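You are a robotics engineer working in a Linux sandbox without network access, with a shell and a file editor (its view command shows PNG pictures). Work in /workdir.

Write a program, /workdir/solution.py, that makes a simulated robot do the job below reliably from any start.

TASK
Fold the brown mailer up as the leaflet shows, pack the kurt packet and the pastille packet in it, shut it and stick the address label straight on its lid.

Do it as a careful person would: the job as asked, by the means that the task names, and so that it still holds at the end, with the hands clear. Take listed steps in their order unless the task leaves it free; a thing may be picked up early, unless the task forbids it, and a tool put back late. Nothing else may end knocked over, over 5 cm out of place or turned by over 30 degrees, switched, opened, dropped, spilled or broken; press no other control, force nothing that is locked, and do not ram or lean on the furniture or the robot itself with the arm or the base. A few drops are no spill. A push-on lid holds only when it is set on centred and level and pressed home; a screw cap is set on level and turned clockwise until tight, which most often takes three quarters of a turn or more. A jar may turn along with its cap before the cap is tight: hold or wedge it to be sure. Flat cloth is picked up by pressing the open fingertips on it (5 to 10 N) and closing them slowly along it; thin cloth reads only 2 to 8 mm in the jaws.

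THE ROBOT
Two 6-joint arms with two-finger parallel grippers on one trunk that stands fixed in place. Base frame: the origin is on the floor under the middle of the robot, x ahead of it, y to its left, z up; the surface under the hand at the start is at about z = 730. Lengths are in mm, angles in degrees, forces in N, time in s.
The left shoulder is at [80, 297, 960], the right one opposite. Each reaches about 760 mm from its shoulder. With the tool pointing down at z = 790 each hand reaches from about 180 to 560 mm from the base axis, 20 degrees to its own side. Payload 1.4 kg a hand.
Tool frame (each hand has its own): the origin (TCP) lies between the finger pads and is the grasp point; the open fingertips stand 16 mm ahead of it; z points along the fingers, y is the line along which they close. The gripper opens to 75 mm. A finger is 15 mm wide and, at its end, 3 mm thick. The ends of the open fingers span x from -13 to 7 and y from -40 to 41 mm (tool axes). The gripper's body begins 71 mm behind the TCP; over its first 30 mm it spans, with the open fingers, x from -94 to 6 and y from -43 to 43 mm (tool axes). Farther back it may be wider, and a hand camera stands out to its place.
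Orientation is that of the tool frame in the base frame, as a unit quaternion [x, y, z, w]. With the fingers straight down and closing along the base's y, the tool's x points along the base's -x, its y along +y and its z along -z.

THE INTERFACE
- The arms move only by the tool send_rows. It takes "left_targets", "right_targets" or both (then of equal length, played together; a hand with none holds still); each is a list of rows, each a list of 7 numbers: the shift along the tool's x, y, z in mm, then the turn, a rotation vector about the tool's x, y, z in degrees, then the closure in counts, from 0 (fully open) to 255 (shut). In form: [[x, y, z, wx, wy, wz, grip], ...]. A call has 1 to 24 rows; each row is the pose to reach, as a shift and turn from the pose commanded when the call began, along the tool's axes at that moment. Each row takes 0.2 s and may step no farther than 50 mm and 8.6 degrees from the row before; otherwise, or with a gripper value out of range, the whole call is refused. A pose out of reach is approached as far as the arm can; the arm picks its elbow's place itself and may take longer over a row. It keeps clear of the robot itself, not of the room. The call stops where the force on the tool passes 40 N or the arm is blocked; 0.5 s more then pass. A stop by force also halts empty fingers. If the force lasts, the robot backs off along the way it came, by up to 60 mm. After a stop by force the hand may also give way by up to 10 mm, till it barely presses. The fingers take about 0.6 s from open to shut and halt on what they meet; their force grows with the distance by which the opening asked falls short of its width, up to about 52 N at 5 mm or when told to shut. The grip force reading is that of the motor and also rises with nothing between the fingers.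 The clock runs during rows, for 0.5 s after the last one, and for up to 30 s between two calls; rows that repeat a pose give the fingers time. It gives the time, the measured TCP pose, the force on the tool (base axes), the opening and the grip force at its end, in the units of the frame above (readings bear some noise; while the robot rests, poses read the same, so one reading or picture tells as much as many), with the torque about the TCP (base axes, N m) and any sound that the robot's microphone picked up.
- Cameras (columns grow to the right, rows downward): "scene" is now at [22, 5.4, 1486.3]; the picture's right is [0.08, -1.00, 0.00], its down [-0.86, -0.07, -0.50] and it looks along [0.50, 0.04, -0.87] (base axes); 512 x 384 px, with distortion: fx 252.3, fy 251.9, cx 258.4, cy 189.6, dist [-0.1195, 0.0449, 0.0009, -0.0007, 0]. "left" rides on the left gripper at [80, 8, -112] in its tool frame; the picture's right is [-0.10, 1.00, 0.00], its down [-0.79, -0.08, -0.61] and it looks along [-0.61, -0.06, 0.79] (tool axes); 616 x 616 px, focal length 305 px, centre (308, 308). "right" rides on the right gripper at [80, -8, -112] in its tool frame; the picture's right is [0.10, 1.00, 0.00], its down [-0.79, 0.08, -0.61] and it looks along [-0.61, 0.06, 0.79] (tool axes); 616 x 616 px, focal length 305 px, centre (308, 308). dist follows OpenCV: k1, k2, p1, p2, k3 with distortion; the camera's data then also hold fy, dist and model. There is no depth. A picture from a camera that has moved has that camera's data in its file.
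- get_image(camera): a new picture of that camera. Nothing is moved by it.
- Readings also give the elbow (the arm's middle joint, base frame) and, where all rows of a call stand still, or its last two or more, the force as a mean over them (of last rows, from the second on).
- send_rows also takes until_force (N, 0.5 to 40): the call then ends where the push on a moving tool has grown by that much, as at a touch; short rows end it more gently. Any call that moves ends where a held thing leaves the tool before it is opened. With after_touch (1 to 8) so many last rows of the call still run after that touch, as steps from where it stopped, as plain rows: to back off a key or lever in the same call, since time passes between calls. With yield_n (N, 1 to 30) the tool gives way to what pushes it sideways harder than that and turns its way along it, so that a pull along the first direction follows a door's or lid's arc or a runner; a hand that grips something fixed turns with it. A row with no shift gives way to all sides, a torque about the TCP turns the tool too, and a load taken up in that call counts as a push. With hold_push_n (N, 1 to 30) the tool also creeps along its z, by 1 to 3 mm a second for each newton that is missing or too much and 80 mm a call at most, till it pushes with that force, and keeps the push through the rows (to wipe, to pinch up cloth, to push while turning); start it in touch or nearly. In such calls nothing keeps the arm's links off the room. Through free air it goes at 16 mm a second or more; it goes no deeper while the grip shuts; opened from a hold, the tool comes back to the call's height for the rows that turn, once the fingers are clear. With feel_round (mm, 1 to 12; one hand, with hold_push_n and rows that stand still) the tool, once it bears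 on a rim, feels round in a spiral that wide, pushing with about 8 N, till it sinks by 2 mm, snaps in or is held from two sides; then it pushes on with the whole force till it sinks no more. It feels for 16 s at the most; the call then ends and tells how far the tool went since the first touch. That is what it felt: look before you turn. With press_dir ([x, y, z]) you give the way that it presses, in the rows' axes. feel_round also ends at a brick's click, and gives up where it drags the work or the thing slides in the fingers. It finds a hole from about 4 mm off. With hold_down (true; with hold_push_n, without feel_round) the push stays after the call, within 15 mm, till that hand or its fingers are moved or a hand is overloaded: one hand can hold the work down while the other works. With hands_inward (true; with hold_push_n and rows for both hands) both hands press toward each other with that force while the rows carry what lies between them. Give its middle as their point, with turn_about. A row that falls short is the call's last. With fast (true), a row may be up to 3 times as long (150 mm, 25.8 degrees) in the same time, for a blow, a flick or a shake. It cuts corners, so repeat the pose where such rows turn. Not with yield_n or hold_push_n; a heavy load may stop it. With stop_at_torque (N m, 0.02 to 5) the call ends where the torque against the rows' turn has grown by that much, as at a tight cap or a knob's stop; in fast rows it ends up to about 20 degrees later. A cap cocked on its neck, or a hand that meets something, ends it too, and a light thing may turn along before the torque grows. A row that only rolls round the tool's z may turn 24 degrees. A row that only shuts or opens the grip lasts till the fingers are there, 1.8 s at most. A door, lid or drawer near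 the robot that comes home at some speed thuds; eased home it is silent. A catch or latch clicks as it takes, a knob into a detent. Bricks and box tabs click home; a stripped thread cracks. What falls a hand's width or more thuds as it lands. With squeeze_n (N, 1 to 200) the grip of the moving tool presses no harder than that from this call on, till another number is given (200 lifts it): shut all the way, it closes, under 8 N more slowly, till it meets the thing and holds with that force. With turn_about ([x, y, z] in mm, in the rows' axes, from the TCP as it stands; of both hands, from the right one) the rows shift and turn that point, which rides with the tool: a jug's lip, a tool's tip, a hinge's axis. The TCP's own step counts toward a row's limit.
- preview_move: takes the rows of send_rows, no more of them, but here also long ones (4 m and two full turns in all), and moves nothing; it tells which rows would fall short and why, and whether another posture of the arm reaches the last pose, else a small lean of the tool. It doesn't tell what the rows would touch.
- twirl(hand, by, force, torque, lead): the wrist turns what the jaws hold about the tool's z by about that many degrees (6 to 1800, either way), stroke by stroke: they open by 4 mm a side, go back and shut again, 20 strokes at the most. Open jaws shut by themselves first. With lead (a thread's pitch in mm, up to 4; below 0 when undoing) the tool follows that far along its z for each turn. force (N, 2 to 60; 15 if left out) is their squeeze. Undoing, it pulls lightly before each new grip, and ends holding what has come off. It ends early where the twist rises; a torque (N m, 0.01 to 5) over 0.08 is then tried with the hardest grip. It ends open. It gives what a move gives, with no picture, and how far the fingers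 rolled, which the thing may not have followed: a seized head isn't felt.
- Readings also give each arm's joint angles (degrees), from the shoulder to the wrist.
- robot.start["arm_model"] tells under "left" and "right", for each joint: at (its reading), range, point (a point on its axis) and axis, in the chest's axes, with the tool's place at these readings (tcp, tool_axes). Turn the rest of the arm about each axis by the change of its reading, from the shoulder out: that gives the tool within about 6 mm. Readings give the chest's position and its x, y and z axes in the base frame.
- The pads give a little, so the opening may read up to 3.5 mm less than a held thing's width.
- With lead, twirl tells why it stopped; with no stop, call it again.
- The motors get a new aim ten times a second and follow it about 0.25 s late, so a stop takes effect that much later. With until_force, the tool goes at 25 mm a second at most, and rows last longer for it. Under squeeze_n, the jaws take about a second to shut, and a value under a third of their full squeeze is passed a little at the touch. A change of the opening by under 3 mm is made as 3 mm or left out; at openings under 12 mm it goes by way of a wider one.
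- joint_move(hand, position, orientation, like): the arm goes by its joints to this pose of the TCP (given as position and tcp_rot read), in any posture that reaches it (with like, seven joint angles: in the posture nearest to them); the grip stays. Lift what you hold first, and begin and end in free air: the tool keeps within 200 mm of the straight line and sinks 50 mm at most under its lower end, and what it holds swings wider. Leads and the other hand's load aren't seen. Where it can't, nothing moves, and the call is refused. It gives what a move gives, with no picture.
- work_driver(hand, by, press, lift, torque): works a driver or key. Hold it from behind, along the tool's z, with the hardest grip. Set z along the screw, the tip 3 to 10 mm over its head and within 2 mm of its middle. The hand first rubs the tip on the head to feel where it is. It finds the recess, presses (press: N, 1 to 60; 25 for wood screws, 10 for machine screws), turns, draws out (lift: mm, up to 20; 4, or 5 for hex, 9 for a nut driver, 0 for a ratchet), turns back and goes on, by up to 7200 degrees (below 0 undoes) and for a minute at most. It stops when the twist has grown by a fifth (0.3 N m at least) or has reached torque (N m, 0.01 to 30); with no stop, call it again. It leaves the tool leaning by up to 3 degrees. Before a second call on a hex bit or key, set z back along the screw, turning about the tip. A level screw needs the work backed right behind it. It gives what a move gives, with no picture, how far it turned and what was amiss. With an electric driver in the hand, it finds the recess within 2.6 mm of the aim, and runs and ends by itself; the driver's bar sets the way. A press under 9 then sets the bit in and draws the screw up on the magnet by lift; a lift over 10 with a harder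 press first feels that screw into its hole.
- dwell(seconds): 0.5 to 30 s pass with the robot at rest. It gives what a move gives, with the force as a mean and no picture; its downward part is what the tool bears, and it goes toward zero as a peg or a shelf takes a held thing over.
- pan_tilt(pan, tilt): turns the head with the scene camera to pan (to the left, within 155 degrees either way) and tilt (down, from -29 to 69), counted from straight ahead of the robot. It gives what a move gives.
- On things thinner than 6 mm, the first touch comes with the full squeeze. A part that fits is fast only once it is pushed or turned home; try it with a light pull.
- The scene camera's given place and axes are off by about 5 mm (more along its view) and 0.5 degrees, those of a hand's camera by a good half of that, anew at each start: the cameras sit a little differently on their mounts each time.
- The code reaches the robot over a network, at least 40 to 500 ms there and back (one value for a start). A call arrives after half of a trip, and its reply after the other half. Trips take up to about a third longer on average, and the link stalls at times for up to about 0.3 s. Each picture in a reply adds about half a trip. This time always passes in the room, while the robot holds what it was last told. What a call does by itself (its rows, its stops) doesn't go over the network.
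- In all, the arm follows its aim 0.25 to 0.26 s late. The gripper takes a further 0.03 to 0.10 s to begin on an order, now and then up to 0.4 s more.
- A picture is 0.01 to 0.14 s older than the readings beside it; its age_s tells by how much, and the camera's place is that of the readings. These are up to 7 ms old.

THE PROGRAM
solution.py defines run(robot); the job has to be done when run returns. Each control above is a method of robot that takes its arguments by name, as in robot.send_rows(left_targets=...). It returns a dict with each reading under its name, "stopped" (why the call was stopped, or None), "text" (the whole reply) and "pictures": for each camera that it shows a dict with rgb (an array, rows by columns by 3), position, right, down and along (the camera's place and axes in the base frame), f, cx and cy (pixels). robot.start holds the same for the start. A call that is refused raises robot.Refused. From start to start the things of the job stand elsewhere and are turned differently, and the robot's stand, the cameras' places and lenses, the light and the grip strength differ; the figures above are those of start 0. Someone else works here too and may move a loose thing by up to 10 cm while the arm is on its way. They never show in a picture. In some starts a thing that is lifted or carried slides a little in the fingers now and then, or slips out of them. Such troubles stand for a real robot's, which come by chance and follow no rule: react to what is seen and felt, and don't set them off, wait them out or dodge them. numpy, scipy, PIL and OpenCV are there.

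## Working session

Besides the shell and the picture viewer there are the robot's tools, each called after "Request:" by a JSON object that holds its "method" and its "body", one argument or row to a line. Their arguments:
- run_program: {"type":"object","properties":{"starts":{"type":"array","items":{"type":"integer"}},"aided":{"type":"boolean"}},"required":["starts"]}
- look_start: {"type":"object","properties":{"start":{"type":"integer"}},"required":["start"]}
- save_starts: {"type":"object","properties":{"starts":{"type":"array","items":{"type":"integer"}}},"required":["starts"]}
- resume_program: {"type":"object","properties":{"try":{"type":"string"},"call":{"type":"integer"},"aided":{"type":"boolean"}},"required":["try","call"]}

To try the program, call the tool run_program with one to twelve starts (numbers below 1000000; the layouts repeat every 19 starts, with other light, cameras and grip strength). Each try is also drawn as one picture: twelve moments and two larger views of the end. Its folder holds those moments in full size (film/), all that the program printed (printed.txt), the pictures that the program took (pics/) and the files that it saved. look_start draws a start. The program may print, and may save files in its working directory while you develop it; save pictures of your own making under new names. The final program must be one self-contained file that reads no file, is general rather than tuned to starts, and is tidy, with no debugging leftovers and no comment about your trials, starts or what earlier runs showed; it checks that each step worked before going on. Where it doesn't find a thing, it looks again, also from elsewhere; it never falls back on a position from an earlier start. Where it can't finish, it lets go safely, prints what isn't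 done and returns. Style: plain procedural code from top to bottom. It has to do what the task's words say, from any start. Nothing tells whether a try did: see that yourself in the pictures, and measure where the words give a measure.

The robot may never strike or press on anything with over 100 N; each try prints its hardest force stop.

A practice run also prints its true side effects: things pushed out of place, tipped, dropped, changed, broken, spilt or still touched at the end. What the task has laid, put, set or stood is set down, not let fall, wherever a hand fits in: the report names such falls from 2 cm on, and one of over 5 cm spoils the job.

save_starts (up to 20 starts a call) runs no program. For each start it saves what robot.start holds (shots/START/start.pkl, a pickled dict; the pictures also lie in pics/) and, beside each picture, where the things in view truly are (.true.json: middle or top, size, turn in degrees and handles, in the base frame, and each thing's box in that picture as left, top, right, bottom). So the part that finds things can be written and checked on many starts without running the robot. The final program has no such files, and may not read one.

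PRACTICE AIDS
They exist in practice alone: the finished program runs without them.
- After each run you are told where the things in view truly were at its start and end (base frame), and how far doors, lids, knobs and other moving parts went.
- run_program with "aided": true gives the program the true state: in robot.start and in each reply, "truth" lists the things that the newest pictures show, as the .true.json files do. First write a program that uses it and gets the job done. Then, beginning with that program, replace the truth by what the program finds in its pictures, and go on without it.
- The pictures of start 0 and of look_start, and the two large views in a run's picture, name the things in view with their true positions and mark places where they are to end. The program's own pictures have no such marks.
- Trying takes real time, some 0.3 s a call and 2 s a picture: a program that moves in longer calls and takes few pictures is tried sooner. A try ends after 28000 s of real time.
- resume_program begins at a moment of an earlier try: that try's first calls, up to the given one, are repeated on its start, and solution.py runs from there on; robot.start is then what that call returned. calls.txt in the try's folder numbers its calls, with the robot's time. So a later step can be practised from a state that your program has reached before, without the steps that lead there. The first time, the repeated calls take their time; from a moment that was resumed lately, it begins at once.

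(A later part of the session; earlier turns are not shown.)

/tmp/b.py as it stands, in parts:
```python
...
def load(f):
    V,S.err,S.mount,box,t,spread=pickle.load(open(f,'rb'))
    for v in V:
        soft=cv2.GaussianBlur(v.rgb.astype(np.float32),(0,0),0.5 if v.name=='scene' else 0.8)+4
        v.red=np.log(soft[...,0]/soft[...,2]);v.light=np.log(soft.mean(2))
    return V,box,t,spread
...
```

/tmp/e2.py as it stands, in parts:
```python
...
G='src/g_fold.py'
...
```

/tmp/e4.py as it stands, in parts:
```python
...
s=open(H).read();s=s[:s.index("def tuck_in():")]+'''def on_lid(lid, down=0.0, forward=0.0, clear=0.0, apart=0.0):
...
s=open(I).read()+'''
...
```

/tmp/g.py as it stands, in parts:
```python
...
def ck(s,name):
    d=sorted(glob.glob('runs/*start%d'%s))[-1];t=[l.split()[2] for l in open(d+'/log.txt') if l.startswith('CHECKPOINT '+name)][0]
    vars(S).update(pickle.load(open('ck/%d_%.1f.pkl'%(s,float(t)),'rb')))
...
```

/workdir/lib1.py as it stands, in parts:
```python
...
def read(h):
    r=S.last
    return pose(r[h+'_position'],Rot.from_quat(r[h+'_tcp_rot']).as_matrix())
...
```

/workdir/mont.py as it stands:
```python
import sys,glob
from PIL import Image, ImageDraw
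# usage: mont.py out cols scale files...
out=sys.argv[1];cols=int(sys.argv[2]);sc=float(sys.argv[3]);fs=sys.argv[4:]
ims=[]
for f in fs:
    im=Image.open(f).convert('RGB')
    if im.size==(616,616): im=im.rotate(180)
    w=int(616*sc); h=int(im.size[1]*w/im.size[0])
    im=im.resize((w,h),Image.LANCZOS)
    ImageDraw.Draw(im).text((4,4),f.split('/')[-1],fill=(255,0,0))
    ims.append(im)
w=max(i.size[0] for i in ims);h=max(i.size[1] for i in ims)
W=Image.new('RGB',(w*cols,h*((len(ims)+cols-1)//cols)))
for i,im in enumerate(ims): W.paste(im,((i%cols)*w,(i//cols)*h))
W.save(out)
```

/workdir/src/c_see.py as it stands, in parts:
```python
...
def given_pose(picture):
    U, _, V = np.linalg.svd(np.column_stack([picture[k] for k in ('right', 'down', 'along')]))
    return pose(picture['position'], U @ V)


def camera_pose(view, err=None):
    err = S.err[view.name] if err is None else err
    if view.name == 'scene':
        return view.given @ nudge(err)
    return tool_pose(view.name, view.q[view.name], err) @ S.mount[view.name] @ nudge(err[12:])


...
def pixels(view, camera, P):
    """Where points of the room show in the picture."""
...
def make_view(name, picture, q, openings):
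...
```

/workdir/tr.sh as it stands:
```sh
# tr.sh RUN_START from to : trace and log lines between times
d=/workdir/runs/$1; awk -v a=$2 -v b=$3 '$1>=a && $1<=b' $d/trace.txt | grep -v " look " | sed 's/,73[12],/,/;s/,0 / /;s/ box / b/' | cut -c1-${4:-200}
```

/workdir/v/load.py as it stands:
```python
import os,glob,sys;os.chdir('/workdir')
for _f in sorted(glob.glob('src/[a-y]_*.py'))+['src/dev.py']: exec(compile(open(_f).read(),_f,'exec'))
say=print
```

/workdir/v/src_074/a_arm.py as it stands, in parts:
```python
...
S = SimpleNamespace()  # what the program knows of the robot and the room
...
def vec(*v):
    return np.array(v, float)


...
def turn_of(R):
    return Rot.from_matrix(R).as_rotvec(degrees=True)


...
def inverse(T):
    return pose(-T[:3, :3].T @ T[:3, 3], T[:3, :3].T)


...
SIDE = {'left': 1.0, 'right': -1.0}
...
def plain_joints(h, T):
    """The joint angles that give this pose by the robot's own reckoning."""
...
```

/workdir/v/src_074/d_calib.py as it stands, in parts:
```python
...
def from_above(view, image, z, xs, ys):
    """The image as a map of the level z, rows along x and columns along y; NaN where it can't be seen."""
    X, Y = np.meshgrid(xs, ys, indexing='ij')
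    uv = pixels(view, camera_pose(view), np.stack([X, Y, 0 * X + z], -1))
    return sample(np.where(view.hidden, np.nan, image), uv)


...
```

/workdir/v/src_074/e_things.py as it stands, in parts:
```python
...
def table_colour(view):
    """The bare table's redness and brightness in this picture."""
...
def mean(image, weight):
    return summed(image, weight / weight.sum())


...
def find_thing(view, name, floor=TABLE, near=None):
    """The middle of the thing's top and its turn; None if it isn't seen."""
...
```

```bash
cd /workdir; cat src/dev.py; cat exp.py; cat /tmp/g.py | head -40; ls ck | grep '^271'
```

```text
# ---- development helpers
import os,re,pickle,time
np.set_printoptions(precision=1,suppress=True,linewidth=220)
def say(*a):
    open('log.txt','a').write(' '.join(str(x) for x in a)+'\n')
def note(r):
    extra=[l for l in r['text'].split('\n') if l.strip() and not l.startswith(('time_s','left_','right_','chest','head','stops so','left joints allow','right joints allow'))]
    if extra: say('  TEXT',r['time_s'],[e[:230] for e in extra])
    if r.get('sound') or r.get('sounds'): say('  SOUND',r.get('sound'),r.get('sounds'))
    if 'truth' in r: S.truth=r['truth']
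    record(r)
def start_no():
    m=re.search(r'start(\d+)',os.getcwd());return int(m.group(1)) if m else None
def truth(): return {t['name'].replace('brown mailer ',''):t for t in getattr(S,'truth',None) or S.robot.start.get('truth',[])}
def snap(c):
    r=S.robot.get_image(camera=c)
    if 'truth' in r: S.truth=r['truth']
    return r['pictures'][c]
def M(*p): return apply(S.M,p)
def Md(*d): return S.M[:3,:3]@np.array(d,float)
def true_frame():
    m=truth()['brown mailer'];S.M=pose([m['centre'][0],m['centre'][1],730],rz(m['yaw']))
SHORT={'front wall':'F','back wall':'B','lid':'lid','tuck flap':'tuck'}
for _s in('left','right'):
    for _a,_b in(('front ear','fe'),('back ear','be'),('outer wall','o'),('wall top','t'),('inner wall','i'),('lid wing','w')): SHORT[_s+' '+_a]=_b+_s[0].upper()
def angles(): return {SHORT.get(k,k):round(v['now']) for k,v in truth().items() if abs(v.get('now',0))>1}
def rep(h,tag=''):
    m=truth().get('brown mailer',{})
    say(tag,h[0],'t',S.last['time_s'],'at',apply(inverse(S.M),where(h)),'dq',true_joints(h)-S.arm[h].aim,'F',S.M[:3,:3].T@S.last[h+'_ft_force'],'w',width(h),m.get('centre'),m.get('yaw'),m.get('tilt'),str(angles()).replace("'",''))
def checkpoint(name):
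    d={k:v for k,v in vars(S).items() if k not in('robot','views','rounds','overview','fits','found','rec')};d['last']={k:v for k,v in S.last.items() if k!='pictures'}
    pickle.dump(d,open(f'/workdir/ck/{start_no()}_{S.last["time_s"]:.1f}.pkl','wb'));say('CHECKPOINT',name,S.last['time_s'])
def restore(robot):
    import glob
    t=robot.start['time_s']
    if t<0.5: return False
    fs=glob.glob(f'/workdir/ck/{start_no()}_*.pkl');f=min(fs,key=lambda f:(round(abs(float(f.rsplit('_',1)[1][:-4])-t),1),-os.path.getmtime(f)))
    vars(S).update(pickle.load(open(f,'rb')));S.robot=robot;say('RESTORED',f,t);return True
LONG={'front wall':'front','back wall':'back','lid':'lid','tuck flap':'tuck'}
for _s in('left','right'):
    for _a,_b in(('front ear','front ear'),('back ear','back ear'),('outer wall','outer'),('wall top','top'),('inner wall','inner'),('lid wing','wing')): LONG[_s+' '+_a]=_s+' '+_b
def true_box():
    t=truth();b=dict(getattr(S,'box',None) or flat_blank(0,0,0));m=t.get('brown mailer')
    if m: b.update(x=m['centre'][0],y=m['centre'][1],yaw=m['yaw'])
    b.update({LONG[k]:v['now'] for k,v in t.items() if k in LONG});return b
def draw_fit(view,box,camera=None,size=400):
    camera=camera_pose(view) if camera is None else camera;im=view.rgb.copy();k=3 if view.name=='scene' else 1
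    if hasattr(view,'kind'): im[view.kind==0]=im[view.kind==0]//2+[0,0,70]
    e=find_edges(view,camera,box,3) if hasattr(view,'kind') else None
    im=cv2.resize(im,None,fx=k,fy=k,interpolation=cv2.INTER_CUBIC)
    for T,slab in zip(frames(box).values(),SLABS): cv2.polylines(im,[np.rint(((pixels(view,camera,apply(T,slab.mean(0)))+.5)*k-.5).clip(-4000,4000)).astype(np.int32)],True,(255,255,0),1)
    if e:
        for p in e.uv: cv2.circle(im,tuple(np.rint((p+.5)*k-.5).astype(int).tolist()),2,(0,255,0),-1)
    if k==3:
        u,v=((pixels(view,camera,vec(box['x']+30,box['y'],760)))*3).astype(int);u=np.clip(u,308,1228);v=np.clip(v,308,844);im=im[v-308:v+308,u-308:u+308]
    else: im=im[::-1,::-1]
    return cv2.resize(im,(size,size),interpolation=cv2.INTER_AREA)
def sheet(ims,path,cols=4):
    ims=list(ims)+[ims[0]*0]*(-len(ims)%cols);cv2.imwrite(path,np.vstack([np.hstack(ims[i:i+cols]) for i in range(0,len(ims),cols)])[...,::-1])
def seen(views,spread,share):
    t=true_box();S.nlook=getattr(S,'nlook',0)+1
    say('  LOOK',S.nlook,'t%.0f'%S.last['time_s'],'share %.2f'%share,' '.join('%s %.0f(%.0f)'%(n,S.box[n],t[n]) for n in spread))
    sheet([draw_fit(v,S.box) for v in views],'look%02d.jpg'%S.nlook,len(views))
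    pickle.dump(([SimpleNamespace(**{k:x for k,x in vars(v).items() if k not in('red','light','kind')}) for v in views],S.err,S.mount,S.box,t,spread),open('look%02d.pkl'%S.nlook,'wb'))
_move=move
def rel(h): return apply(inverse(frames(S.box)['base']),where(h))
def brief(tag=''):
    m=truth().get('brown mailer',{});B=inverse(frames(S.box)['base'])
    if getattr(S,'slip',0) and m:
        TB=inverse(frames(true_box())['base']);say('    ',tag,*['%s on%s off%s F%s'%(h[0],apply(TB,where(h)).round().astype(int),(where(h)-stay(h).p).round().astype(int),np.round(S.last[h+'_ft_force']).astype(int)) for h in S.moved],m['centre'],m['yaw']);return
    say('   ',tag,'t%.1f'%S.last['time_s'],*['%s aim%s off%s w%.0f'%(h[0],apply(B,stay(h).p).round().astype(int),(B[:3,:3]@(where(h)-stay(h).p)).round().astype(int),width(h))+(' f%s'%(B[:3,:3]@S.last[h+'_ft_force']).round().astype(int) if getattr(S,'forces',0) else '') for h in S.moved[:1]],'box',apply(B,m.get('centre',[0,0,0])).round().astype(int),'%.0f'%wrap(m.get('yaw',0)-S.box['yaw']),' '.join('%s%d'%(k,v) for k,v in sorted(angles().items()) if not getattr(S,'only',None) or re.search(S.only,k)))
def move(ways,**o):
    k=getattr(S,'trace',0);S.moved=list(ways)
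    if not k or o.get('until_force'): return _move(ways,**o)
    ways={h:[SimpleNamespace(**{**vars(w),'hold':0}) for w in(W if isinstance(W,list) else[W]) for _ in range(w.hold+1)] for h,W in ways.items()}
    for i in range(0,max(map(len,ways.values())),k):
        try: _move({h:W[i:i+k] for h,W in ways.items() if W[i:i+k]},**o)
        finally: both('') if getattr(S,'both',0) else brief('row%d'%(i+k))
def get_picture(name): return snap(name)

def friction_reading(h,q):
    T,P,axes=chain(h,q);J=np.linalg.inv(np.hstack([np.cross(axes,T[:3,3]-P)/1000,axes]))[:3]*STIFFNESS*np.radians(PLAY)
    return np.linalg.norm(J@np.array(np.meshgrid(*[[-1,1]]*6)).reshape(6,-1),axis=0).max()
def card_points(box):
    out=[];names=[]
    for (n,p),T in zip(PANELS.items(),frames(box).values()):
        lo,hi=p.outline.min(0),p.outline.max(0);g=np.mgrid[lo[0]:hi[0]:4,lo[1]:hi[1]:4].reshape(2,-1).T
        g=np.array([q for q in g if cv2.pointPolygonTest(p.outline.astype(np.float32),tuple(map(float,q)),False)>=0])
        out.append(apply(T,np.insert(g,2,1.5,axis=1)));names+=[n]*len(g)
    return np.vstack(out),names
def graze(routes,tag,least=6,first=0):
    if not hasattr(S,'box'): return
    P,names=card_points(S.box);tree=cKDTree(P);bodies={}
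    for h,W in routes.items():
        worst=(99,);prev=S.arm[h]
        for i,arm in enumerate(plan_rows(h,W if isinstance(W,list) else [W])):
            for t in(.5,1):
                B=balls(h,prev.aim+(arm.aim-prev.aim)*t,arm.opening)[first:];d,k=tree.query(B[:,:3]);d=d-B[:,3];j=d.argmin()
                g=gap_to_stand(h,balls(h,prev.aim+(arm.aim-prev.aim)*t,arm.opening))-8
                if g<worst[0]: worst=(round(g),'row',i,'stand')
                if d[j]<worst[0]: worst=(round(d[j]),'row',i,'ball',int(j+first),names[k[j]])
            prev=arm
        f=sys._getframe(1)
        while f.f_code.co_name in('move','go','fly'): f=f.f_back
        if worst[0]<least: say('  GRAZE',tag,'t%.0f'%S.last['time_s'],h,f.f_code.co_name,place_of(S.box),*worst)
if 'mock' in os.getcwd():
    _fly=fly;_go=go
    def fly(routes): graze(routes,'fly');_fly(routes)
    def go(ways,**o):
        if not o.get('fast'): graze(ways,'move',4,6)
        for h,W in ways.items():
            rows=plan_rows(h,W if isinstance(W,list) else [W]);w=max((friction_reading(h,a.aim),i) for i,a in enumerate(rows))
            f=sys._getframe(1)
            while f.f_code.co_name in('move','go','fly'): f=f.f_back
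            if w[0]>24: say('  GRAZE friction t%.0f'%S.last['time_s'],'fly' if o.get('fast') else 'move',h,round(w[0]),rows[w[1]].aim.round(),f.f_code.co_name)
        r=_go(ways,**o);g=gap_between(*[balls(h,S.arm[h].aim,S.arm[h].opening) for h in SIDE])
        if g<15: say('  GRAZE arms t%.0f'%S.last['time_s'],round(g),*[rel(h).round() for h in SIDE])
        return r

def fine(h,tag):
    b=true_box();B=inverse(frames(b)['base']);tip=apply(B@frames(b)[h+' inner'],(ACROSS[h]*231.5,33,1.5));z=B[:3,:3]@tool_pose(h,true_joints(h))[:3,2]
    say('    ',tag,h[0],'t%.1f'%S.last['time_s'],'o%.1f t%.1f i%.1f F%.1f B%.1f'%tuple(b[n] for n in(h+' outer',h+' top',h+' inner','front','back')),'tab x%.1f z%.1f'%(abs(tip[0]),tip[2]),'tip',apply(B,where(h)).round().astype(int),'tilt %.0f'%np.degrees(np.arcsin(z[0]*ACROSS[h])),'w%.1f g%.0f'%(width(h),S.last[h+'_gripper_force']),'boxtilt',truth().get('brown mailer',{}).get('tilt'),'z',*[truth().get(n,{}).get('centre',[0]*3)[2]-763 for n in('front wall','back wall','left outer wall')])
def both(tag):
    b=true_box();B=inverse(frames(b)['base'])
    say('    ',tag,'t%.1f'%S.last['time_s'],'B%.1f lid%.1f tuck%.1f wL%.1f wR%.1f'%tuple(b[n] for n in('back','lid','tuck','left wing','right wing')),'box',place_of(b),truth().get('brown mailer',{}).get('centre',[0]*3)[2],truth().get('brown mailer',{}).get('tilt'),*['%s%s off%s rot%s f%s'%(h[0],apply(B,where(h)).round().astype(int),(B[:3,:3]@(where(h)-stay(h).p)).round().astype(int),(B[:3,:3]@turn_of(tool_pose(h,true_joints(h))[:3,:3]@stay(h).R.T)).round().astype(int),(B[:3,:3]@S.last[h+'_ft_force']).round().astype(int)) for h in S.moved[:1]],'w%.1f/%.1f g%.0f'%(width('right'),S.arm['right'].opening,S.last['right_gripper_force']),'dq',joints('right')-S.arm['right'].aim)

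def lab(tag):
    if 'mock' in os.getcwd(): return
    if tag not in('pinched','peeled','over','laid','left go','end'): return
    V=[take_view(n) for n in(('left','scene') if tag in('over','laid') else ('right','scene') if tag in('pinched','peeled') else ('scene',) if tag=='left go' else ('left','right','scene'))]
    pickle.dump(([SimpleNamespace(**{k:x for k,x in vars(v).items() if k not in('red','light','kind')}) for v in V],S.err,S.mount,S.box,truth(),None),open('lab_%s.pkl'%tag,'wb'))
    t=truth().get('address label',{});b=true_box();B=inverse(frames(b)['base']);f=truth().get('label feeder',{})
    say('    LAB',tag,'t%.1f'%S.last['time_s'],t.get('centre'),t.get('yaw'),t.get('tilt'),'on box',apply(B,t.get('centre',[0,0,0])).round(),'%.0f'%wrap(t.get('yaw',0)-b['yaw']),'tip',where('right').round(),(where('right')-stay('right').p).round(),'w%.1f'%width('right'),'f',np.round(S.last['right_ft_force']),'feeder',f.get('centre'),'lid%.1f'%b['lid'],place_of(b))
def profile(tag):
    if 'mock' in os.getcwd(): return
    views=[take_view(n) for n in('scene','left','right')];b,sh=fit_mailer(views,S.box,{'x':5,'y':5,'yaw':3,'lid':8,'tuck':15});t=true_box()
    say('    PROFILE',tag,'share %.2f'%sh,*['%s %.0f(%.0f)'%(n,b[n],t[n]) for n in('x','y','yaw','lid','tuck')])

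import sys
def set_gauge():
    if truth().get('brown mailer'): S.gauge=frames(true_box())['base']@inverse(frames(S.box)['base']);say('gauge',place_of(S.box),place_of(true_box()))
def record(r):
    S.rec=r
_go0=go
def go(ways,**o):
    ok=_go0(ways,**o);m=truth().get('brown mailer')
    if not m or not hasattr(S,'box') or not S.box: return ok
    f=sys._getframe(1)
    while f.f_code.co_name in('move','go','fly'): f=f.f_back
    B=inverse(frames(true_box())['base'])@getattr(S,'gauge',np.eye(4));old=getattr(S,'old_angles',{});A={**old,**{SHORT[k]:round(v['now']) for k,v in truth().items() if k in SHORT}};S.old_angles=A
    I=lambda v:','.join('%d'%round(x) for x in v)
    open('trace.txt','a').write('%.1f %s%s %s box %s,%d,%d %s\n'%(S.last['time_s'],f.f_code.co_name,'' if ok else ' STOP',' '.join('%s %s o%s f%s w%d'%(h[0].upper(),I(apply(B,where(h))),I(B[:3,:3]@(where(h)-stay(h).p)),I(B[:3,:3]@S.last[h+'_ft_force']),width(h)) for h in ways),I(m['centre']),m['yaw'],m.get('tilt',0),' '.join('%s%d'%(k,A.get(k,0)) for k in sorted(set(A)|set(old)) if abs(A.get(k,0)-old.get(k,0))>0)))
    return ok
def hand_points(h,q,opening):
    T=tool_pose(h,q);y=opening/2+3
    P=[(x,v,z) for x in(-94,-44,6) for v in(-43,0,43) for z in(-71,-101)]+[(x,s*y,16) for x in(-9,7) for s in(1,-1)]+[(x,s*(y+8),-30) for x in(-45,7) for s in(1,-1)]
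    B=balls(h,q,opening)[10:]
    return np.vstack([apply(T,P),B[:,:3]-B[:,3:]*UP])
if 'mock' in os.getcwd():
    _go2=go
    def go(ways,**o):
        f=sys._getframe(1)
        while f.f_code.co_name in('move','go','fly'): f=f.f_back
        L=getattr(S,'things',{}).get('label')
        if L is not None and 'right' in ways and f.f_code.co_name not in('take_label','peel','scoop'):
            W=ways['right'];prev=S.arm['right'];P=[]
            for a in plan_rows('right',W if isinstance(W,list) else[W]):
                P+=[hand_points('right',prev.aim+(a.aim-prev.aim)*t,a.opening) for t in(.33,.67,1)];prev=a
            P=np.vstack(P);Q=(P-L.top)@rz(L.yaw)
            d=np.linalg.norm(np.maximum(np.maximum(vec(-60,-26,-75)-Q,Q-vec(60,92,0)),0),axis=1);k=d.argmin()
            if d[k]<22: say('  GRAZE feeder t%.0f'%S.last['time_s'],f.f_code.co_name,'gap',round(d[k]),'at',apply(inverse(frames(S.box)['base']),P[k]).round())
        return _go2(ways,**o)

_recover=recover
def recover():
    S.trace=0;S.both=0;_recover()

NAMES='ready front back carry sideR shift sideL lockL lockR pack wings shut label clear'.split()
STEPS=[(n,f) for n,(_,f) in zip(NAMES,STAGES)]
TRACE={'backed':0}

STOP={}
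def work():
    for k,(name,f) in enumerate(STEPS):
        if k<getattr(S,'stage',0): continue
        S.trace=TRACE.get(name,0);S.only=None
        do(f);S.stage=k+1;checkpoint(name);say('   ',str(angles()).replace("'",'').replace(': ',''))
        if STOP.get(start_no())==name: return
def run(robot):
    begin(robot);restore(robot)
    try: work()
    except (GiveUp,robot.Refused) as e: say('GAVE UP',e,S.last['time_s'],S.last.get('stopped'))
exec(open('/workdir/v/load.py').read())
def ck(s,name):
    d=sorted(glob.glob('runs/*start%d'%s))[-1];t=[l.split()[2] for l in open(d+'/log.txt') if l.startswith('CHECKPOINT '+name)][0]
    vars(S).update(pickle.load(open('ck/%d_%.1f.pkl'%(s,float(t)),'rb')))
def nominal(h,arm):
    q=plain_joints(h,arm.sent);return balls(h,q-droop(q),arm.opening,np.zeros(18))
if __name__=='__main__':
  for s in(264,251,253,254,255,256,258,259,267,271,276):
    out=[]
    for h,name in(('left','shift'),('right','carry')):
        ck(s,name);o=outward(h+' outer');W=ear_ways(h,'front');first,R,aside=W[0].p,W[0].R,45*o+12*outward('front')
        ways=route(h,first+aside+25*UP,R,opening=0,over=TABLE+120)+[way(first+aside+4*UP,R,hold=1),way(first+aside-25*o+2*UP,R)]+W[:5]
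        rows=plan_rows(h,ways)[-12:]
        out.append('%s x%.0f '%(h[0],S.box['x'])+' '.join('%d/%d'%(gap_to_stand(h,balls(h,a.aim,0)),gap_to_stand(h,nominal(h,a))) for a in rows[1:10]))
    print(s,*out,sep='  ')
271_121.2.pkl
271_178.4.pkl
271_210.9.pkl
271_231.1.pkl
271_294.4.pkl
271_310.7.pkl
271_358.9.pkl
271_403.7.pkl
271_444.2.pkl
271_681.7.pkl
271_715.3.pkl
```

```bash
cd /workdir; grep -n "not seen\|found\|park \|FAILED\|TEXT\|area\|grip" runs/074_start271/log.txt | sed -n '1,200p' | awk -F: '$1>0' | cut -c1-220 | sed -n '/CHECKPOINT lockR/,$p' | head -5; sed -n '/CHECKPOINT lockR/,/CHECKPOINT pack/p' runs/074_start271/log.txt | grep -v "beyond reach" | cut -c1-200; ls runs/074_start271/pics | grep png | sed -n '60,120p' | tr '\n' ' '
```

```text
CHECKPOINT lockR 444.2
    {tR92, tL82, oR90, iR88, oL90, iL97, beR90, beL90}
  found kurt packet [337. 440. 751.] 52.0 0.91 [[348.0, 442.0, 740.0], 51.0]
  grip 54.8 [329.1 446.2 735. ] 20.8
  at release 54.8
  LOOK 17 t472 share 0.92 x 463(468) y 41(39) yaw -90(-91)
  area kurt packet 5552 True {'name': 'kurt packet', 'centre': [470.0, 66.0, 743.0], 'size': [55.0, 100.0, 21.0], 'yaw': 88.0, 'tilt': 0, 'foot_top_z': [733.0, 754.0]}
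  not seen pastille packet namespace(top=array([563., 500., 748.]), yaw=np.float64(170.0), score=np.float32(0.93958074))
  not seen pastille packet namespace(top=array([560., 499., 748.]), yaw=np.float64(170.0), score=np.float32(0.9102627))
  TEXT 506.4 ['stopped in row 3 (left hand): the force on the tool passed its limit at 40 N (the readings are from after the stop); the commanded pose is now the measured one']
  TEXT 508.6 ['stopped in row 6 (left hand): the force on the tool passed its limit at 40 N (the readings are from after the stop); the commanded pose is now the measured one']
  TEXT 510.5 ['stopped in row 6 (left hand): the force on the tool passed its limit at 40 N (the readings are from after the stop); the commanded pose is now the measured one']
  TEXT 514.1 ['stopped in row 6 (left hand): the force on the tool passed its limit at 40 N (the readings are from after the stop); the commanded pose is now the measured one']
  LOOK 18 t519 share 0.83 x 463(468) y 40(39) yaw -90(-91)
  area pastille packet 512 False {'name': 'pastille packet', 'centre': [571.0, 498.0, 739.0], 'size': [48.0, 105.0, 18.0], 'yaw': 169.0, 'tilt': 0, 'foot_top_z': [730.0, 748.0]}
  not seen pastille packet namespace(top=array([561., 498., 748.]), yaw=np.float64(169.0), score=np.float32(0.90716136))
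  not seen pastille packet namespace(top=array([560., 499., 748.]), yaw=np.float64(169.0), score=np.float32(0.91733426))
  TEXT 552.7 ['stopped in row 3 (left hand): the force on the tool passed its limit at 40 N (the readings are from after the stop); the commanded pose is now the measured one']
  TEXT 554.8 ["left hand out of reach, approached as far as the arm can: row 6 (row 6: the arm can't take that pose from this posture; short by 10.0 mm and 2.0 degrees)", 'stopped in row 6 (left hand)
  TEXT 557.8 ['stopped in row 8 (left hand): the force on the tool passed its limit at 40 N (the readings are from after the stop); the commanded pose is now the measured one']
  TEXT 561.5 ['stopped in row 7 (left hand): the force on the tool passed its limit at 40 N (the readings are from after the stop); the commanded pose is now the measured one']
  LOOK 19 t566 share 0.84 x 463(468) y 40(39) yaw -90(-91)
  area pastille packet 304 False {'name': 'pastille packet', 'centre': [571.0, 498.0, 739.0], 'size': [48.0, 105.0, 18.0], 'yaw': 169.0, 'tilt': 0, 'foot_top_z': [730.0, 748.0]}
  not seen pastille packet namespace(top=array([560., 499., 748.]), yaw=np.float64(170.0), score=np.float32(0.91345274))
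  not seen pastille packet namespace(top=array([560., 499., 748.]), yaw=np.float64(170.0), score=np.float32(0.9156726))
  TEXT 601.1 ["left hand out of reach, approached as far as the arm can: row 1 (row 1: the arm can't take that pose from this posture; short by 8.0 mm and 3.0 degrees)", 'stopped in row 2 (left hand):
  TEXT 603.2 ['stopped in row 7 (left hand): the force on the tool passed its limit at 40 N (the readings are from after the stop); the commanded pose is now the measured one']
  TEXT 605.1 ['stopped in row 7 (left hand): the force on the tool passed its limit at 40 N (the readings are from after the stop); the commanded pose is now the measured one']
  TEXT 608.8 ['stopped in row 6 (left hand): the force on the tool passed its limit at 40 N (the readings are from after the stop); the commanded pose is now the measured one']
  LOOK 20 t614 share 0.84 x 462(468) y 40(39) yaw -90(-91)
  area pastille packet 432 False {'name': 'pastille packet', 'centre': [571.0, 498.0, 739.0], 'size': [48.0, 105.0, 18.0], 'yaw': 169.0, 'tilt': 0, 'foot_top_z': [730.0, 748.0]}
  not seen pastille packet namespace(top=array([560., 499., 748.]), yaw=np.float64(170.0), score=np.float32(0.9141444))
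  not seen pastille packet namespace(top=array([560., 499., 748.]), yaw=np.float64(170.0), score=np.float32(0.91119343))
  not seen pastille packet namespace(top=array([562., 498., 748.]), yaw=np.float64(169.0), score=np.float32(0.9247759))
  found pastille packet [562. 497. 748.] 169.0 0.93 [[571.0, 498.0, 739.0], 169.0]
  grip 47.4 [560.1 487.2 735. ] 26.2
  at release 47.4
  LOOK 21 t682 share 0.94 x 463(468) y 39(39) yaw -90(-91)
  area pastille packet 5008 True {'name': 'pastille packet', 'centre': [470.0, 4.0, 742.0], 'size': [48.0, 105.0, 18.0], 'yaw': 89.0, 'tilt': 0, 'foot_top_z': [733.0, 751.0]}
CHECKPOINT pack 681.7
145_right.png 156_scene.png 157_left.png 158_right.png 166_scene.png 167_left.png 168_right.png 178_scene.png 179_left.png 180_right.png 188_scene.png 189_left.png 190_right.png 201_scene.png 202_left.png 203_right.png 213_scene.png 214_left.png 215_right.png 234_scene.png 235_left.png 236_right.png 241_scene.png 242_left.png 243_right.png 257_scene.png 258_left.png 259_right.png 260_scene.png 262_left.png 272_scene.png 273_left.png 274_right.png 275_scene.png 277_left.png 279_scene.png 281_left.png 284_scene.png 286_left.png 296_scene.png 297_left.png 298_right.png 299_scene.png 301_left.png 303_scene.png 305_left.png 308_scene.png 310_left.png 320_scene.png 321_left.png 322_right.png 323_scene.png 325_left.png 327_scene.png 329_left.png 332_scene.png 334_left.png 344_scene.png 345_left.png 346_right.png 347_scene.png 
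```

```bash
cd /workdir; cat > /tmp/t1.py <<'E'
exec(open('/tmp/g.py').read().split("if __name__")[0])
import json
ck(271,'lockR')
for n in ('277','281','286','301','305'):
    j=json.load(open('runs/074_start271/pics/%s_left.json'%n));j['rgb']=cv2.imread('runs/074_start271/pics/%s_left.png'%n)[...,::-1].copy()
    q={h:S.arm[h].aim for h in SIDE};q['left']=plain_joints('left',given_pose(j)@inverse(S.mount['left']))
    v=make_view('left',j,q,{'left':75,'right':75})
    f=find_thing(v,'pastille packet',near=vec(563,500,748))
    print(n,q['left'],f,[(t.top,t.yaw,round(float(t.score),2)) for t in S.found],table_colour(v))
    xs,ys=np.arange(480,650,1.),np.arange(420,580,1.)
    im=np.dstack([np.nan_to_num(from_above(v,v.rgb[...,c].astype(float),748,xs,ys)) for c in range(3)]).astype(np.uint8)
    red=from_above(v,v.red-table_colour(v)[0],748,xs,ys);print('  red',np.nanmedian(red[60:110,65:95]),'unseen',np.isnan(red[30:135,55:105]).mean())
    cv2.imwrite('/tmp/ab_%s.png'%n,cv2.resize(im,None,fx=2,fy=2)[...,::-1])
E
python3 /tmp/t1.py; python3 mont.py /tmp/m.png 5 1 /tmp/ab_277.png /tmp/ab_281.png /tmp/ab_286.png /tmp/ab_301.png /tmp/ab_305.png; grep -n "def from_above" -A12 src/*.py
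```

```text
277 [-23.   62.3  32.6  62.2  88.3  -2.8] None [(array([635., 524., 748.]), np.float64(-183.0), 0.62), (array([649., 502., 748.]), np.float64(-10.0), 0.62), (array([654., 521., 748.]), np.float64(168.0), 0.63), (array([606., 462., 748.]), np.float64(-83.0), 0.54), (array([642., 503., 748.]), np.float64(-10.0), 0.56), (array([610., 580., 748.]), np.float64(-103.0), 0.52)] (np.float32(0.48308834), np.float32(5.1321363))
  red 0.06476277 unseen 0.0
281 [-20.6  59.3  34.9  66.1  88.1  -2.9] None [(array([633., 502., 748.]), np.float64(-10.0), 0.68), (array([622., 523., 748.]), np.float64(-183.0), 0.65), (array([638., 522., 748.]), np.float64(168.0), 0.65), (array([607., 459., 748.]), np.float64(-10.0), 0.6), (array([627., 503., 748.]), np.float64(-8.0), 0.63), (array([596., 458., 748.]), np.float64(-49.0), 0.56)] (np.float32(0.47939044), np.float32(5.1189423))
  red 0.06592744 unseen 0.0
286 [-18.9  56.8  28.4  72.   88.3  -2.4] None [(array([649., 534., 748.]), np.float64(-183.0), 0.65), (array([668., 532., 748.]), np.float64(169.0), 0.63), (array([649., 599., 748.]), np.float64(87.0), 0.6), (array([633., 467., 748.]), np.float64(-10.0), 0.62), (array([626., 591., 748.]), np.float64(-103.0), 0.58), (array([620., 465., 748.]), np.float64(-46.0), 0.58)] (np.float32(0.47746313), np.float32(5.173382))
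  red 0.054248344 unseen 0.0
301 [-23.1  61.5  34.7  62.2  88.2  -3. ] None [(array([631., 498., 748.]), np.float64(-11.0), 0.68), (array([636., 517., 748.]), np.float64(168.0), 0.66), (array([620., 519., 748.]), np.float64(-183.0), 0.65), (array([619., 500., 748.]), np.float64(-11.0), 0.62), (array([593., 460., 748.]), np.float64(-86.0), 0.53), (array([604., 455., 748.]), np.float64(-8.0), 0.55)] (np.float32(0.4899058), np.float32(5.106546))
  red 0.06839691 unseen 0.0
305 [-20.5  56.   39.3  63.2  88.1  -2.9] None [(array([621., 516., 748.]), np.float64(169.0), 0.69), (array([617., 496., 748.]), np.float64(-12.0), 0.67), (array([596., 454., 748.]), np.float64(-8.0), 0.57), (array([589., 464., 748.]), np.float64(90.0), 0.52), (array([609., 497., 748.]), np.float64(-11.0), 0.63), (array([586., 566., 748.]), np.float64(-100.0), 0.53)] (np.float32(0.48418543), np.float32(5.0818615))
  red 0.14458293 unseen 0.0
src/d_calib.py:13:def from_above(view, image, z, xs, ys):
src/d_calib.py-14-    """The image as a map of the level z, rows along x and columns along y; NaN where it can't be seen."""
src/d_calib.py-15-    X, Y = np.meshgrid(xs, ys, indexing='ij')
src/d_calib.py-16-    uv = pixels(view, camera_pose(view), np.stack([X, Y, 0 * X + z], -1))
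src/d_calib.py-17-    return sample(np.where(view.hidden, np.nan, image), uv)
src/d_calib.py-18-
src/d_calib.py-19-
src/d_calib.py-20-def find_mailer(view, like):
src/d_calib.py-21-    """Slides and turns the shape of a mailer folded like this over the brown parts of the table; None if it fits nowhere."""
src/d_calib.py-22-    cell, half, eye = 5.0, 85, camera_pose(view)[:3, 3]
src/d_calib.py-23-    xs, ys = np.arange(-200, 1100, cell), np.arange(-850, 850, cell)
src/d_calib.py-24-    red = from_above(view, view.red, TABLE + CARD, xs, ys)
src/d_calib.py-25-    bare = np.nanpercentile(red[(xs > 270) & (xs < 680)][:, abs(ys) < 450], 30)
```

View /tmp/m.png

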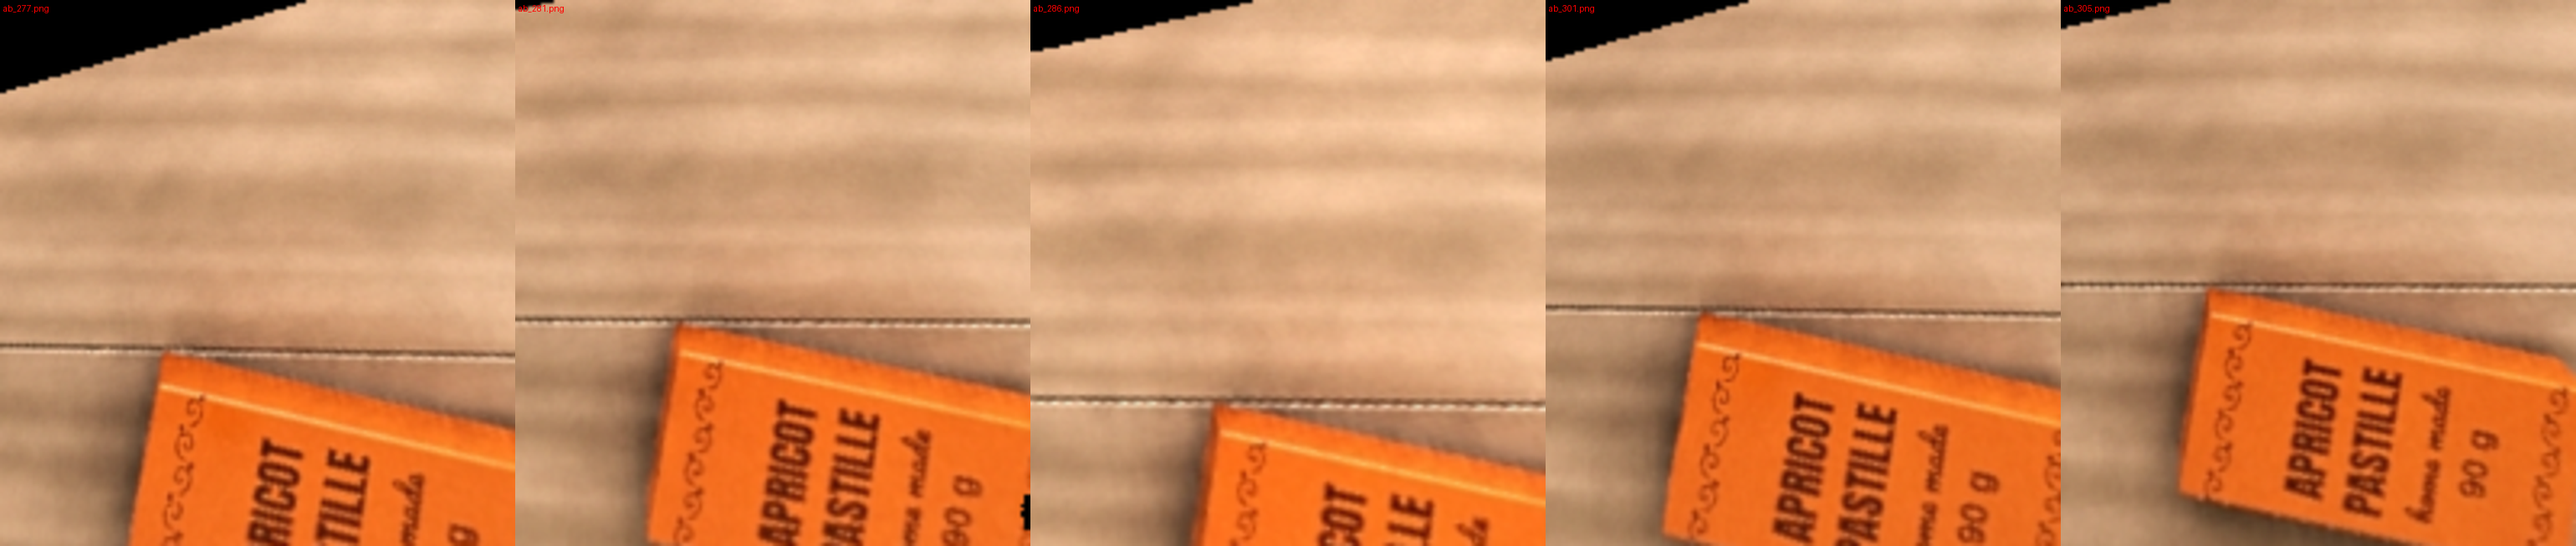

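```bash
cd /workdir; sh tr.sh 074_start271 470 520 200; grep -n "^27[5-9]\|^28[0-7]" runs/074_start271/calls.txt | cut -c1-220; for n in 277 281 286; do cat runs/074_start271/pics/${n}_left.json; echo; done; ls runs/074_start271/pics | grep left.png | tail -22 | tr '\n' ' '; python3 mont.py /tmp/m.png 3 1 runs/074_start271/pics/277_left.png runs/074_start271/pics/286_left.png runs/074_start271/pics/279_scene.png
```

```text
470.4 pack_both L -205,-36,133 o-4,2,3 f1,7 w62 b468,39,-91,0 
476.1 hover L -464,101,124 o-4,2,6 f7,-16,-3 w74 b468,39,-91 
481.3 seek L -464,-297,257 o5,-5,2 f-7,4,4 w74 b468,39,-91 
489.0 hover L -437,94,143 o5,-2,-5 f2,-6,-2 w74 b468,39,-91 
494.1 seek L -462,-295,253 o7,-3,-2 f-6,4,3 w74 b468,39,-91 
502.7 hover L -421,92,186 o4,3,8 f6,-15,-5 w74 b468,39,-91 
506.4 seek STOP L -420,87,148 o0,0 f-1,2,-3 w74 b468,39,-91,0 
508.6 recover STOP L -436,86,120 o0,0 f-7,16,1 w74 R 212,-30,149 o0,0,0 f1,0,0 w32 b468,39,-91,0 
510.5 recover STOP L -435,84,117 o0,0 f-3,7,-2 w74 b468,39,-91,0 
512.2 recover R 238,-31,144 o2,-1,-5 f0,11,-1 w40 b468,39,-91 
514.1 recover STOP L -436,82,105 o0,0 f-3,8,-3 w74 b468,39,-91,0 
517.7 pack_both L -195,-41,128 o5,-2,-2 f3,8,1 w74 b468,39,-91 
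275:275 542.4 s get_image
276:276 549.2 s send_rows
277:277 549.4 s get_image
278:278 552.7 s send_rows
279:279 554.8 s send_rows
280:280 557.8 s send_rows
281:281 559.5 s send_rows
282:282 561.5 s send_rows
283:283 562.4 s joint_move
284:284 563.4 s joint_move
285:285 565.1 s send_rows
286:286 566.3 s send_rows
287:287 566.5 s get_image
{"position": [458.0, 483.2, 955.2], "right": [-0.2536, 0.9669, 0.0298], "down": [0.4807, 0.0992, 0.8713], "along": [0.8394, 0.2353, -0.4898], "f": 304.6, "cx": 308.0, "cy": 308.0, "age_s": 0.102}
{"position": [450.1, 460.5, 973.9], "right": [-0.2093, 0.9777, 0.0178], "down": [0.5284, 0.0978, 0.8434], "along": [0.8228, 0.1859, -0.537], "f": 304.6, "cx": 308.0, "cy": 308.0, "age_s": 0.102}
{"position": [448.4, 445.7, 1018.7], "right": [-0.1895, 0.9815, 0.0258], "down": [0.486, 0.0709, 0.8711], "along": [0.8531, 0.1776, -0.4904], "f": 304.6, "cx": 308.0, "cy": 308.0, "age_s": 0.089}
286_left.png 297_left.png 301_left.png 305_left.png 310_left.png 321_left.png 325_left.png 329_left.png 334_left.png 345_left.png 349_left.png 353_left.png 358_left.png 363_left.png 373_left.png 388_left.png 395_left.png 403_left.png 417_left.png 424_left.png 438_left.png 453_left.png 
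```

View /tmp/m.png

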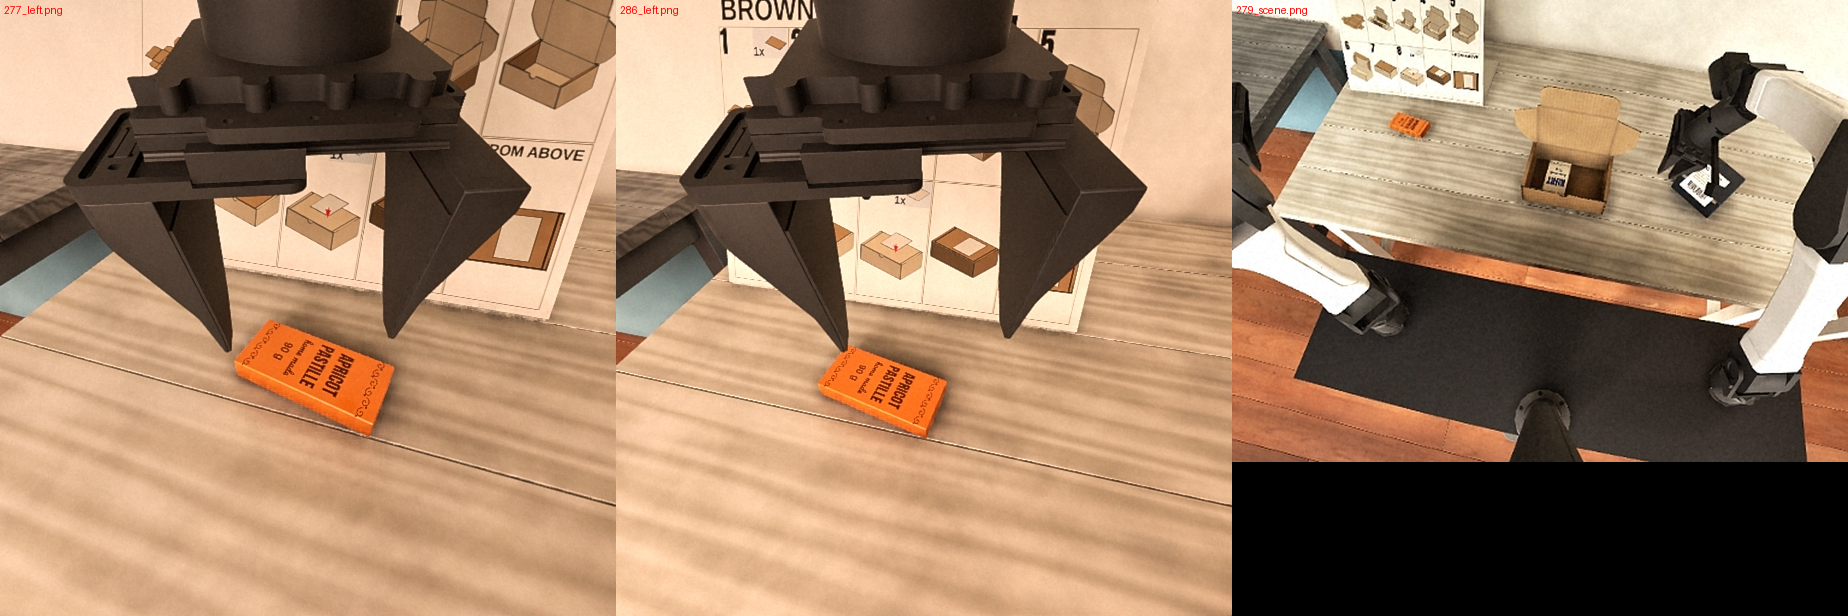

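```bash
cd /workdir; cat > /tmp/t1.py <<'E'
exec(open('/tmp/g.py').read().split("if __name__")[0])
import json
ck(271,'lockR');print(S.err['left'])
for n in ('262','277','281','286','301','305','349','353','358','363'):
    j=json.load(open('runs/074_start271/pics/%s_left.json'%n));j['rgb']=cv2.imread('runs/074_start271/pics/%s_left.png'%n)[...,::-1].copy()
    q={h:S.arm[h].aim for h in SIDE};q['left']=plain_joints('left',given_pose(j)@inverse(S.mount['left']))
    v=make_view('left',j,q,{'left':75,'right':75})
    m=(v.red>1.5).astype(np.uint8);ys,xs=np.nonzero(m)
    if len(xs)<300: print(n,'none');continue
    C=camera_pose(v);G=given_pose(j)
    print(n,j['position'],q['left'],'blob',xs.mean().round(),ys.mean().round(),len(xs),'calib',pixels(v,C,vec(571,498,743)),'given',pixels(v,G,vec(571,498,743)),'turn',turn_of(G[:3,:3].T@C[:3,:3]),C[:3,3]-G[:3,3])
E
python3 /tmp/t1.py; sed -n '250,275p' runs/074_start271/calls.txt | tr '\n' ';'; head -3 runs/074_start271/calls.txt
```

```text
[ -0.1  -0.9  -0.    6.7   1.7   1.8  -0.4  -0.4   0.1  20.2  -2.4 -10.6  -0.2  -0.1  -0.    0.7  -2.1   2. ]
262 [275.1, 436.6, 976.4] [-29.   24.   99.5  50.6  88.8  -3.7] blob 279.0 373.0 3013 calib [275.2 382.8] given [274.3 351.3] turn [ 6.2  1.3 -1.5] [  5.2 -11.5   2.3]
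277 [458.0, 483.2, 955.2] [-23.   62.3  32.6  62.2  88.3  -2.8] blob 298.0 241.0 8957 calib [290.  162.1] given [276.4 113.1] turn [ 6.7  1.6 -1.6] [  1.8 -10.7  -2.5]
281 [450.1, 460.5, 973.9] [-20.6  59.3  34.9  66.1  88.1  -2.9] blob 332.0 244.0 7164 calib [324.6 184.3] given [317.1 139.4] turn [ 6.6  1.6 -1.6] [ 1.8 -9.6 -1.3]
286 [448.4, 445.7, 1018.7] [-18.9  56.8  28.4  72.   88.3  -2.4] blob 346.0 226.0 6013 calib [338.  143.5] given [333.2  91.2] turn [ 6.6  1.6 -1.5] [ 0.9 -8.9 -2.1]
301 [453.4, 482.0, 954.2] [-23.1  61.5  34.7  62.2  88.2  -3. ] blob 299.0 238.0 8695 calib [292.3 177. ] given [279.7 130.7] turn [ 6.6  1.6 -1.6] [  2.  -10.6  -2.1]
305 [448.4, 458.9, 979.8] [-20.5  56.   39.3  63.2  88.1  -2.9] blob 330.0 219.0 7323 calib [325.2 172.2] given [317.5 124.8] turn [ 6.6  1.6 -1.6] [ 1.4 -9.7 -1.8]
349 [447.1, 483.2, 948.2] [-23.4  61.2  37.3  62.   88.   -3.6] blob 296.0 233.0 8568 calib [290.8 199.7] given [278.8 157.3] turn [ 6.6  1.5 -1.7] [  2.3 -10.7  -1.5]
353 [451.9, 461.7, 983.5] [-20.7  58.1  34.4  65.6  88.2  -2.9] blob 330.0 238.0 7183 calib [321.7 162.6] given [313.4 113.8] turn [ 6.6  1.6 -1.6] [ 1.4 -9.7 -2. ]
358 [447.1, 447.7, 1016.6] [-19.1  56.2  30.2  71.1  88.2  -2.9] blob 344.0 230.0 6122 calib [335.9 146.9] given [330.5  95.4] turn [ 6.6  1.6 -1.6] [ 0.9 -9.  -2. ]
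363 [416.6, 425.6, 1033.9] [-17.5  37.8  57.8  57.6  88.2  -2.7] blob 351.0 132.0 6160 calib [350.  146.4] given [347.5  92.5] turn [ 6.6  1.7 -1.6] [-0.3 -8.8 -3.2]
250 495.5 s pan_tilt;251 495.7 s get_image;252 502.7 s send_rows;253 502.9 s get_image;254 506.4 s send_rows;255 508.6 s send_rows;256 510.5 s send_rows;257 512.2 s send_rows;258 514.1 s send_rows;259 515.0 s joint_move;260 516.0 s joint_move;261 517.7 s send_rows;262 518.8 s send_rows;263 519.1 s get_image;264 519.5 s get_image;265 519.8 s get_image;266 520.5 s get_image;267 523.3 s send_rows;268 523.5 s get_image;269 528.8 s send_rows;270 529.0 s get_image;271 535.9 s send_rows;272 536.1 s get_image;273 540.9 s send_rows;274 542.2 s pan_tilt;275 542.4 s get_image;1 1.9 s send_rows
2 2.1 s get_image
3 5.7 s send_rows
```

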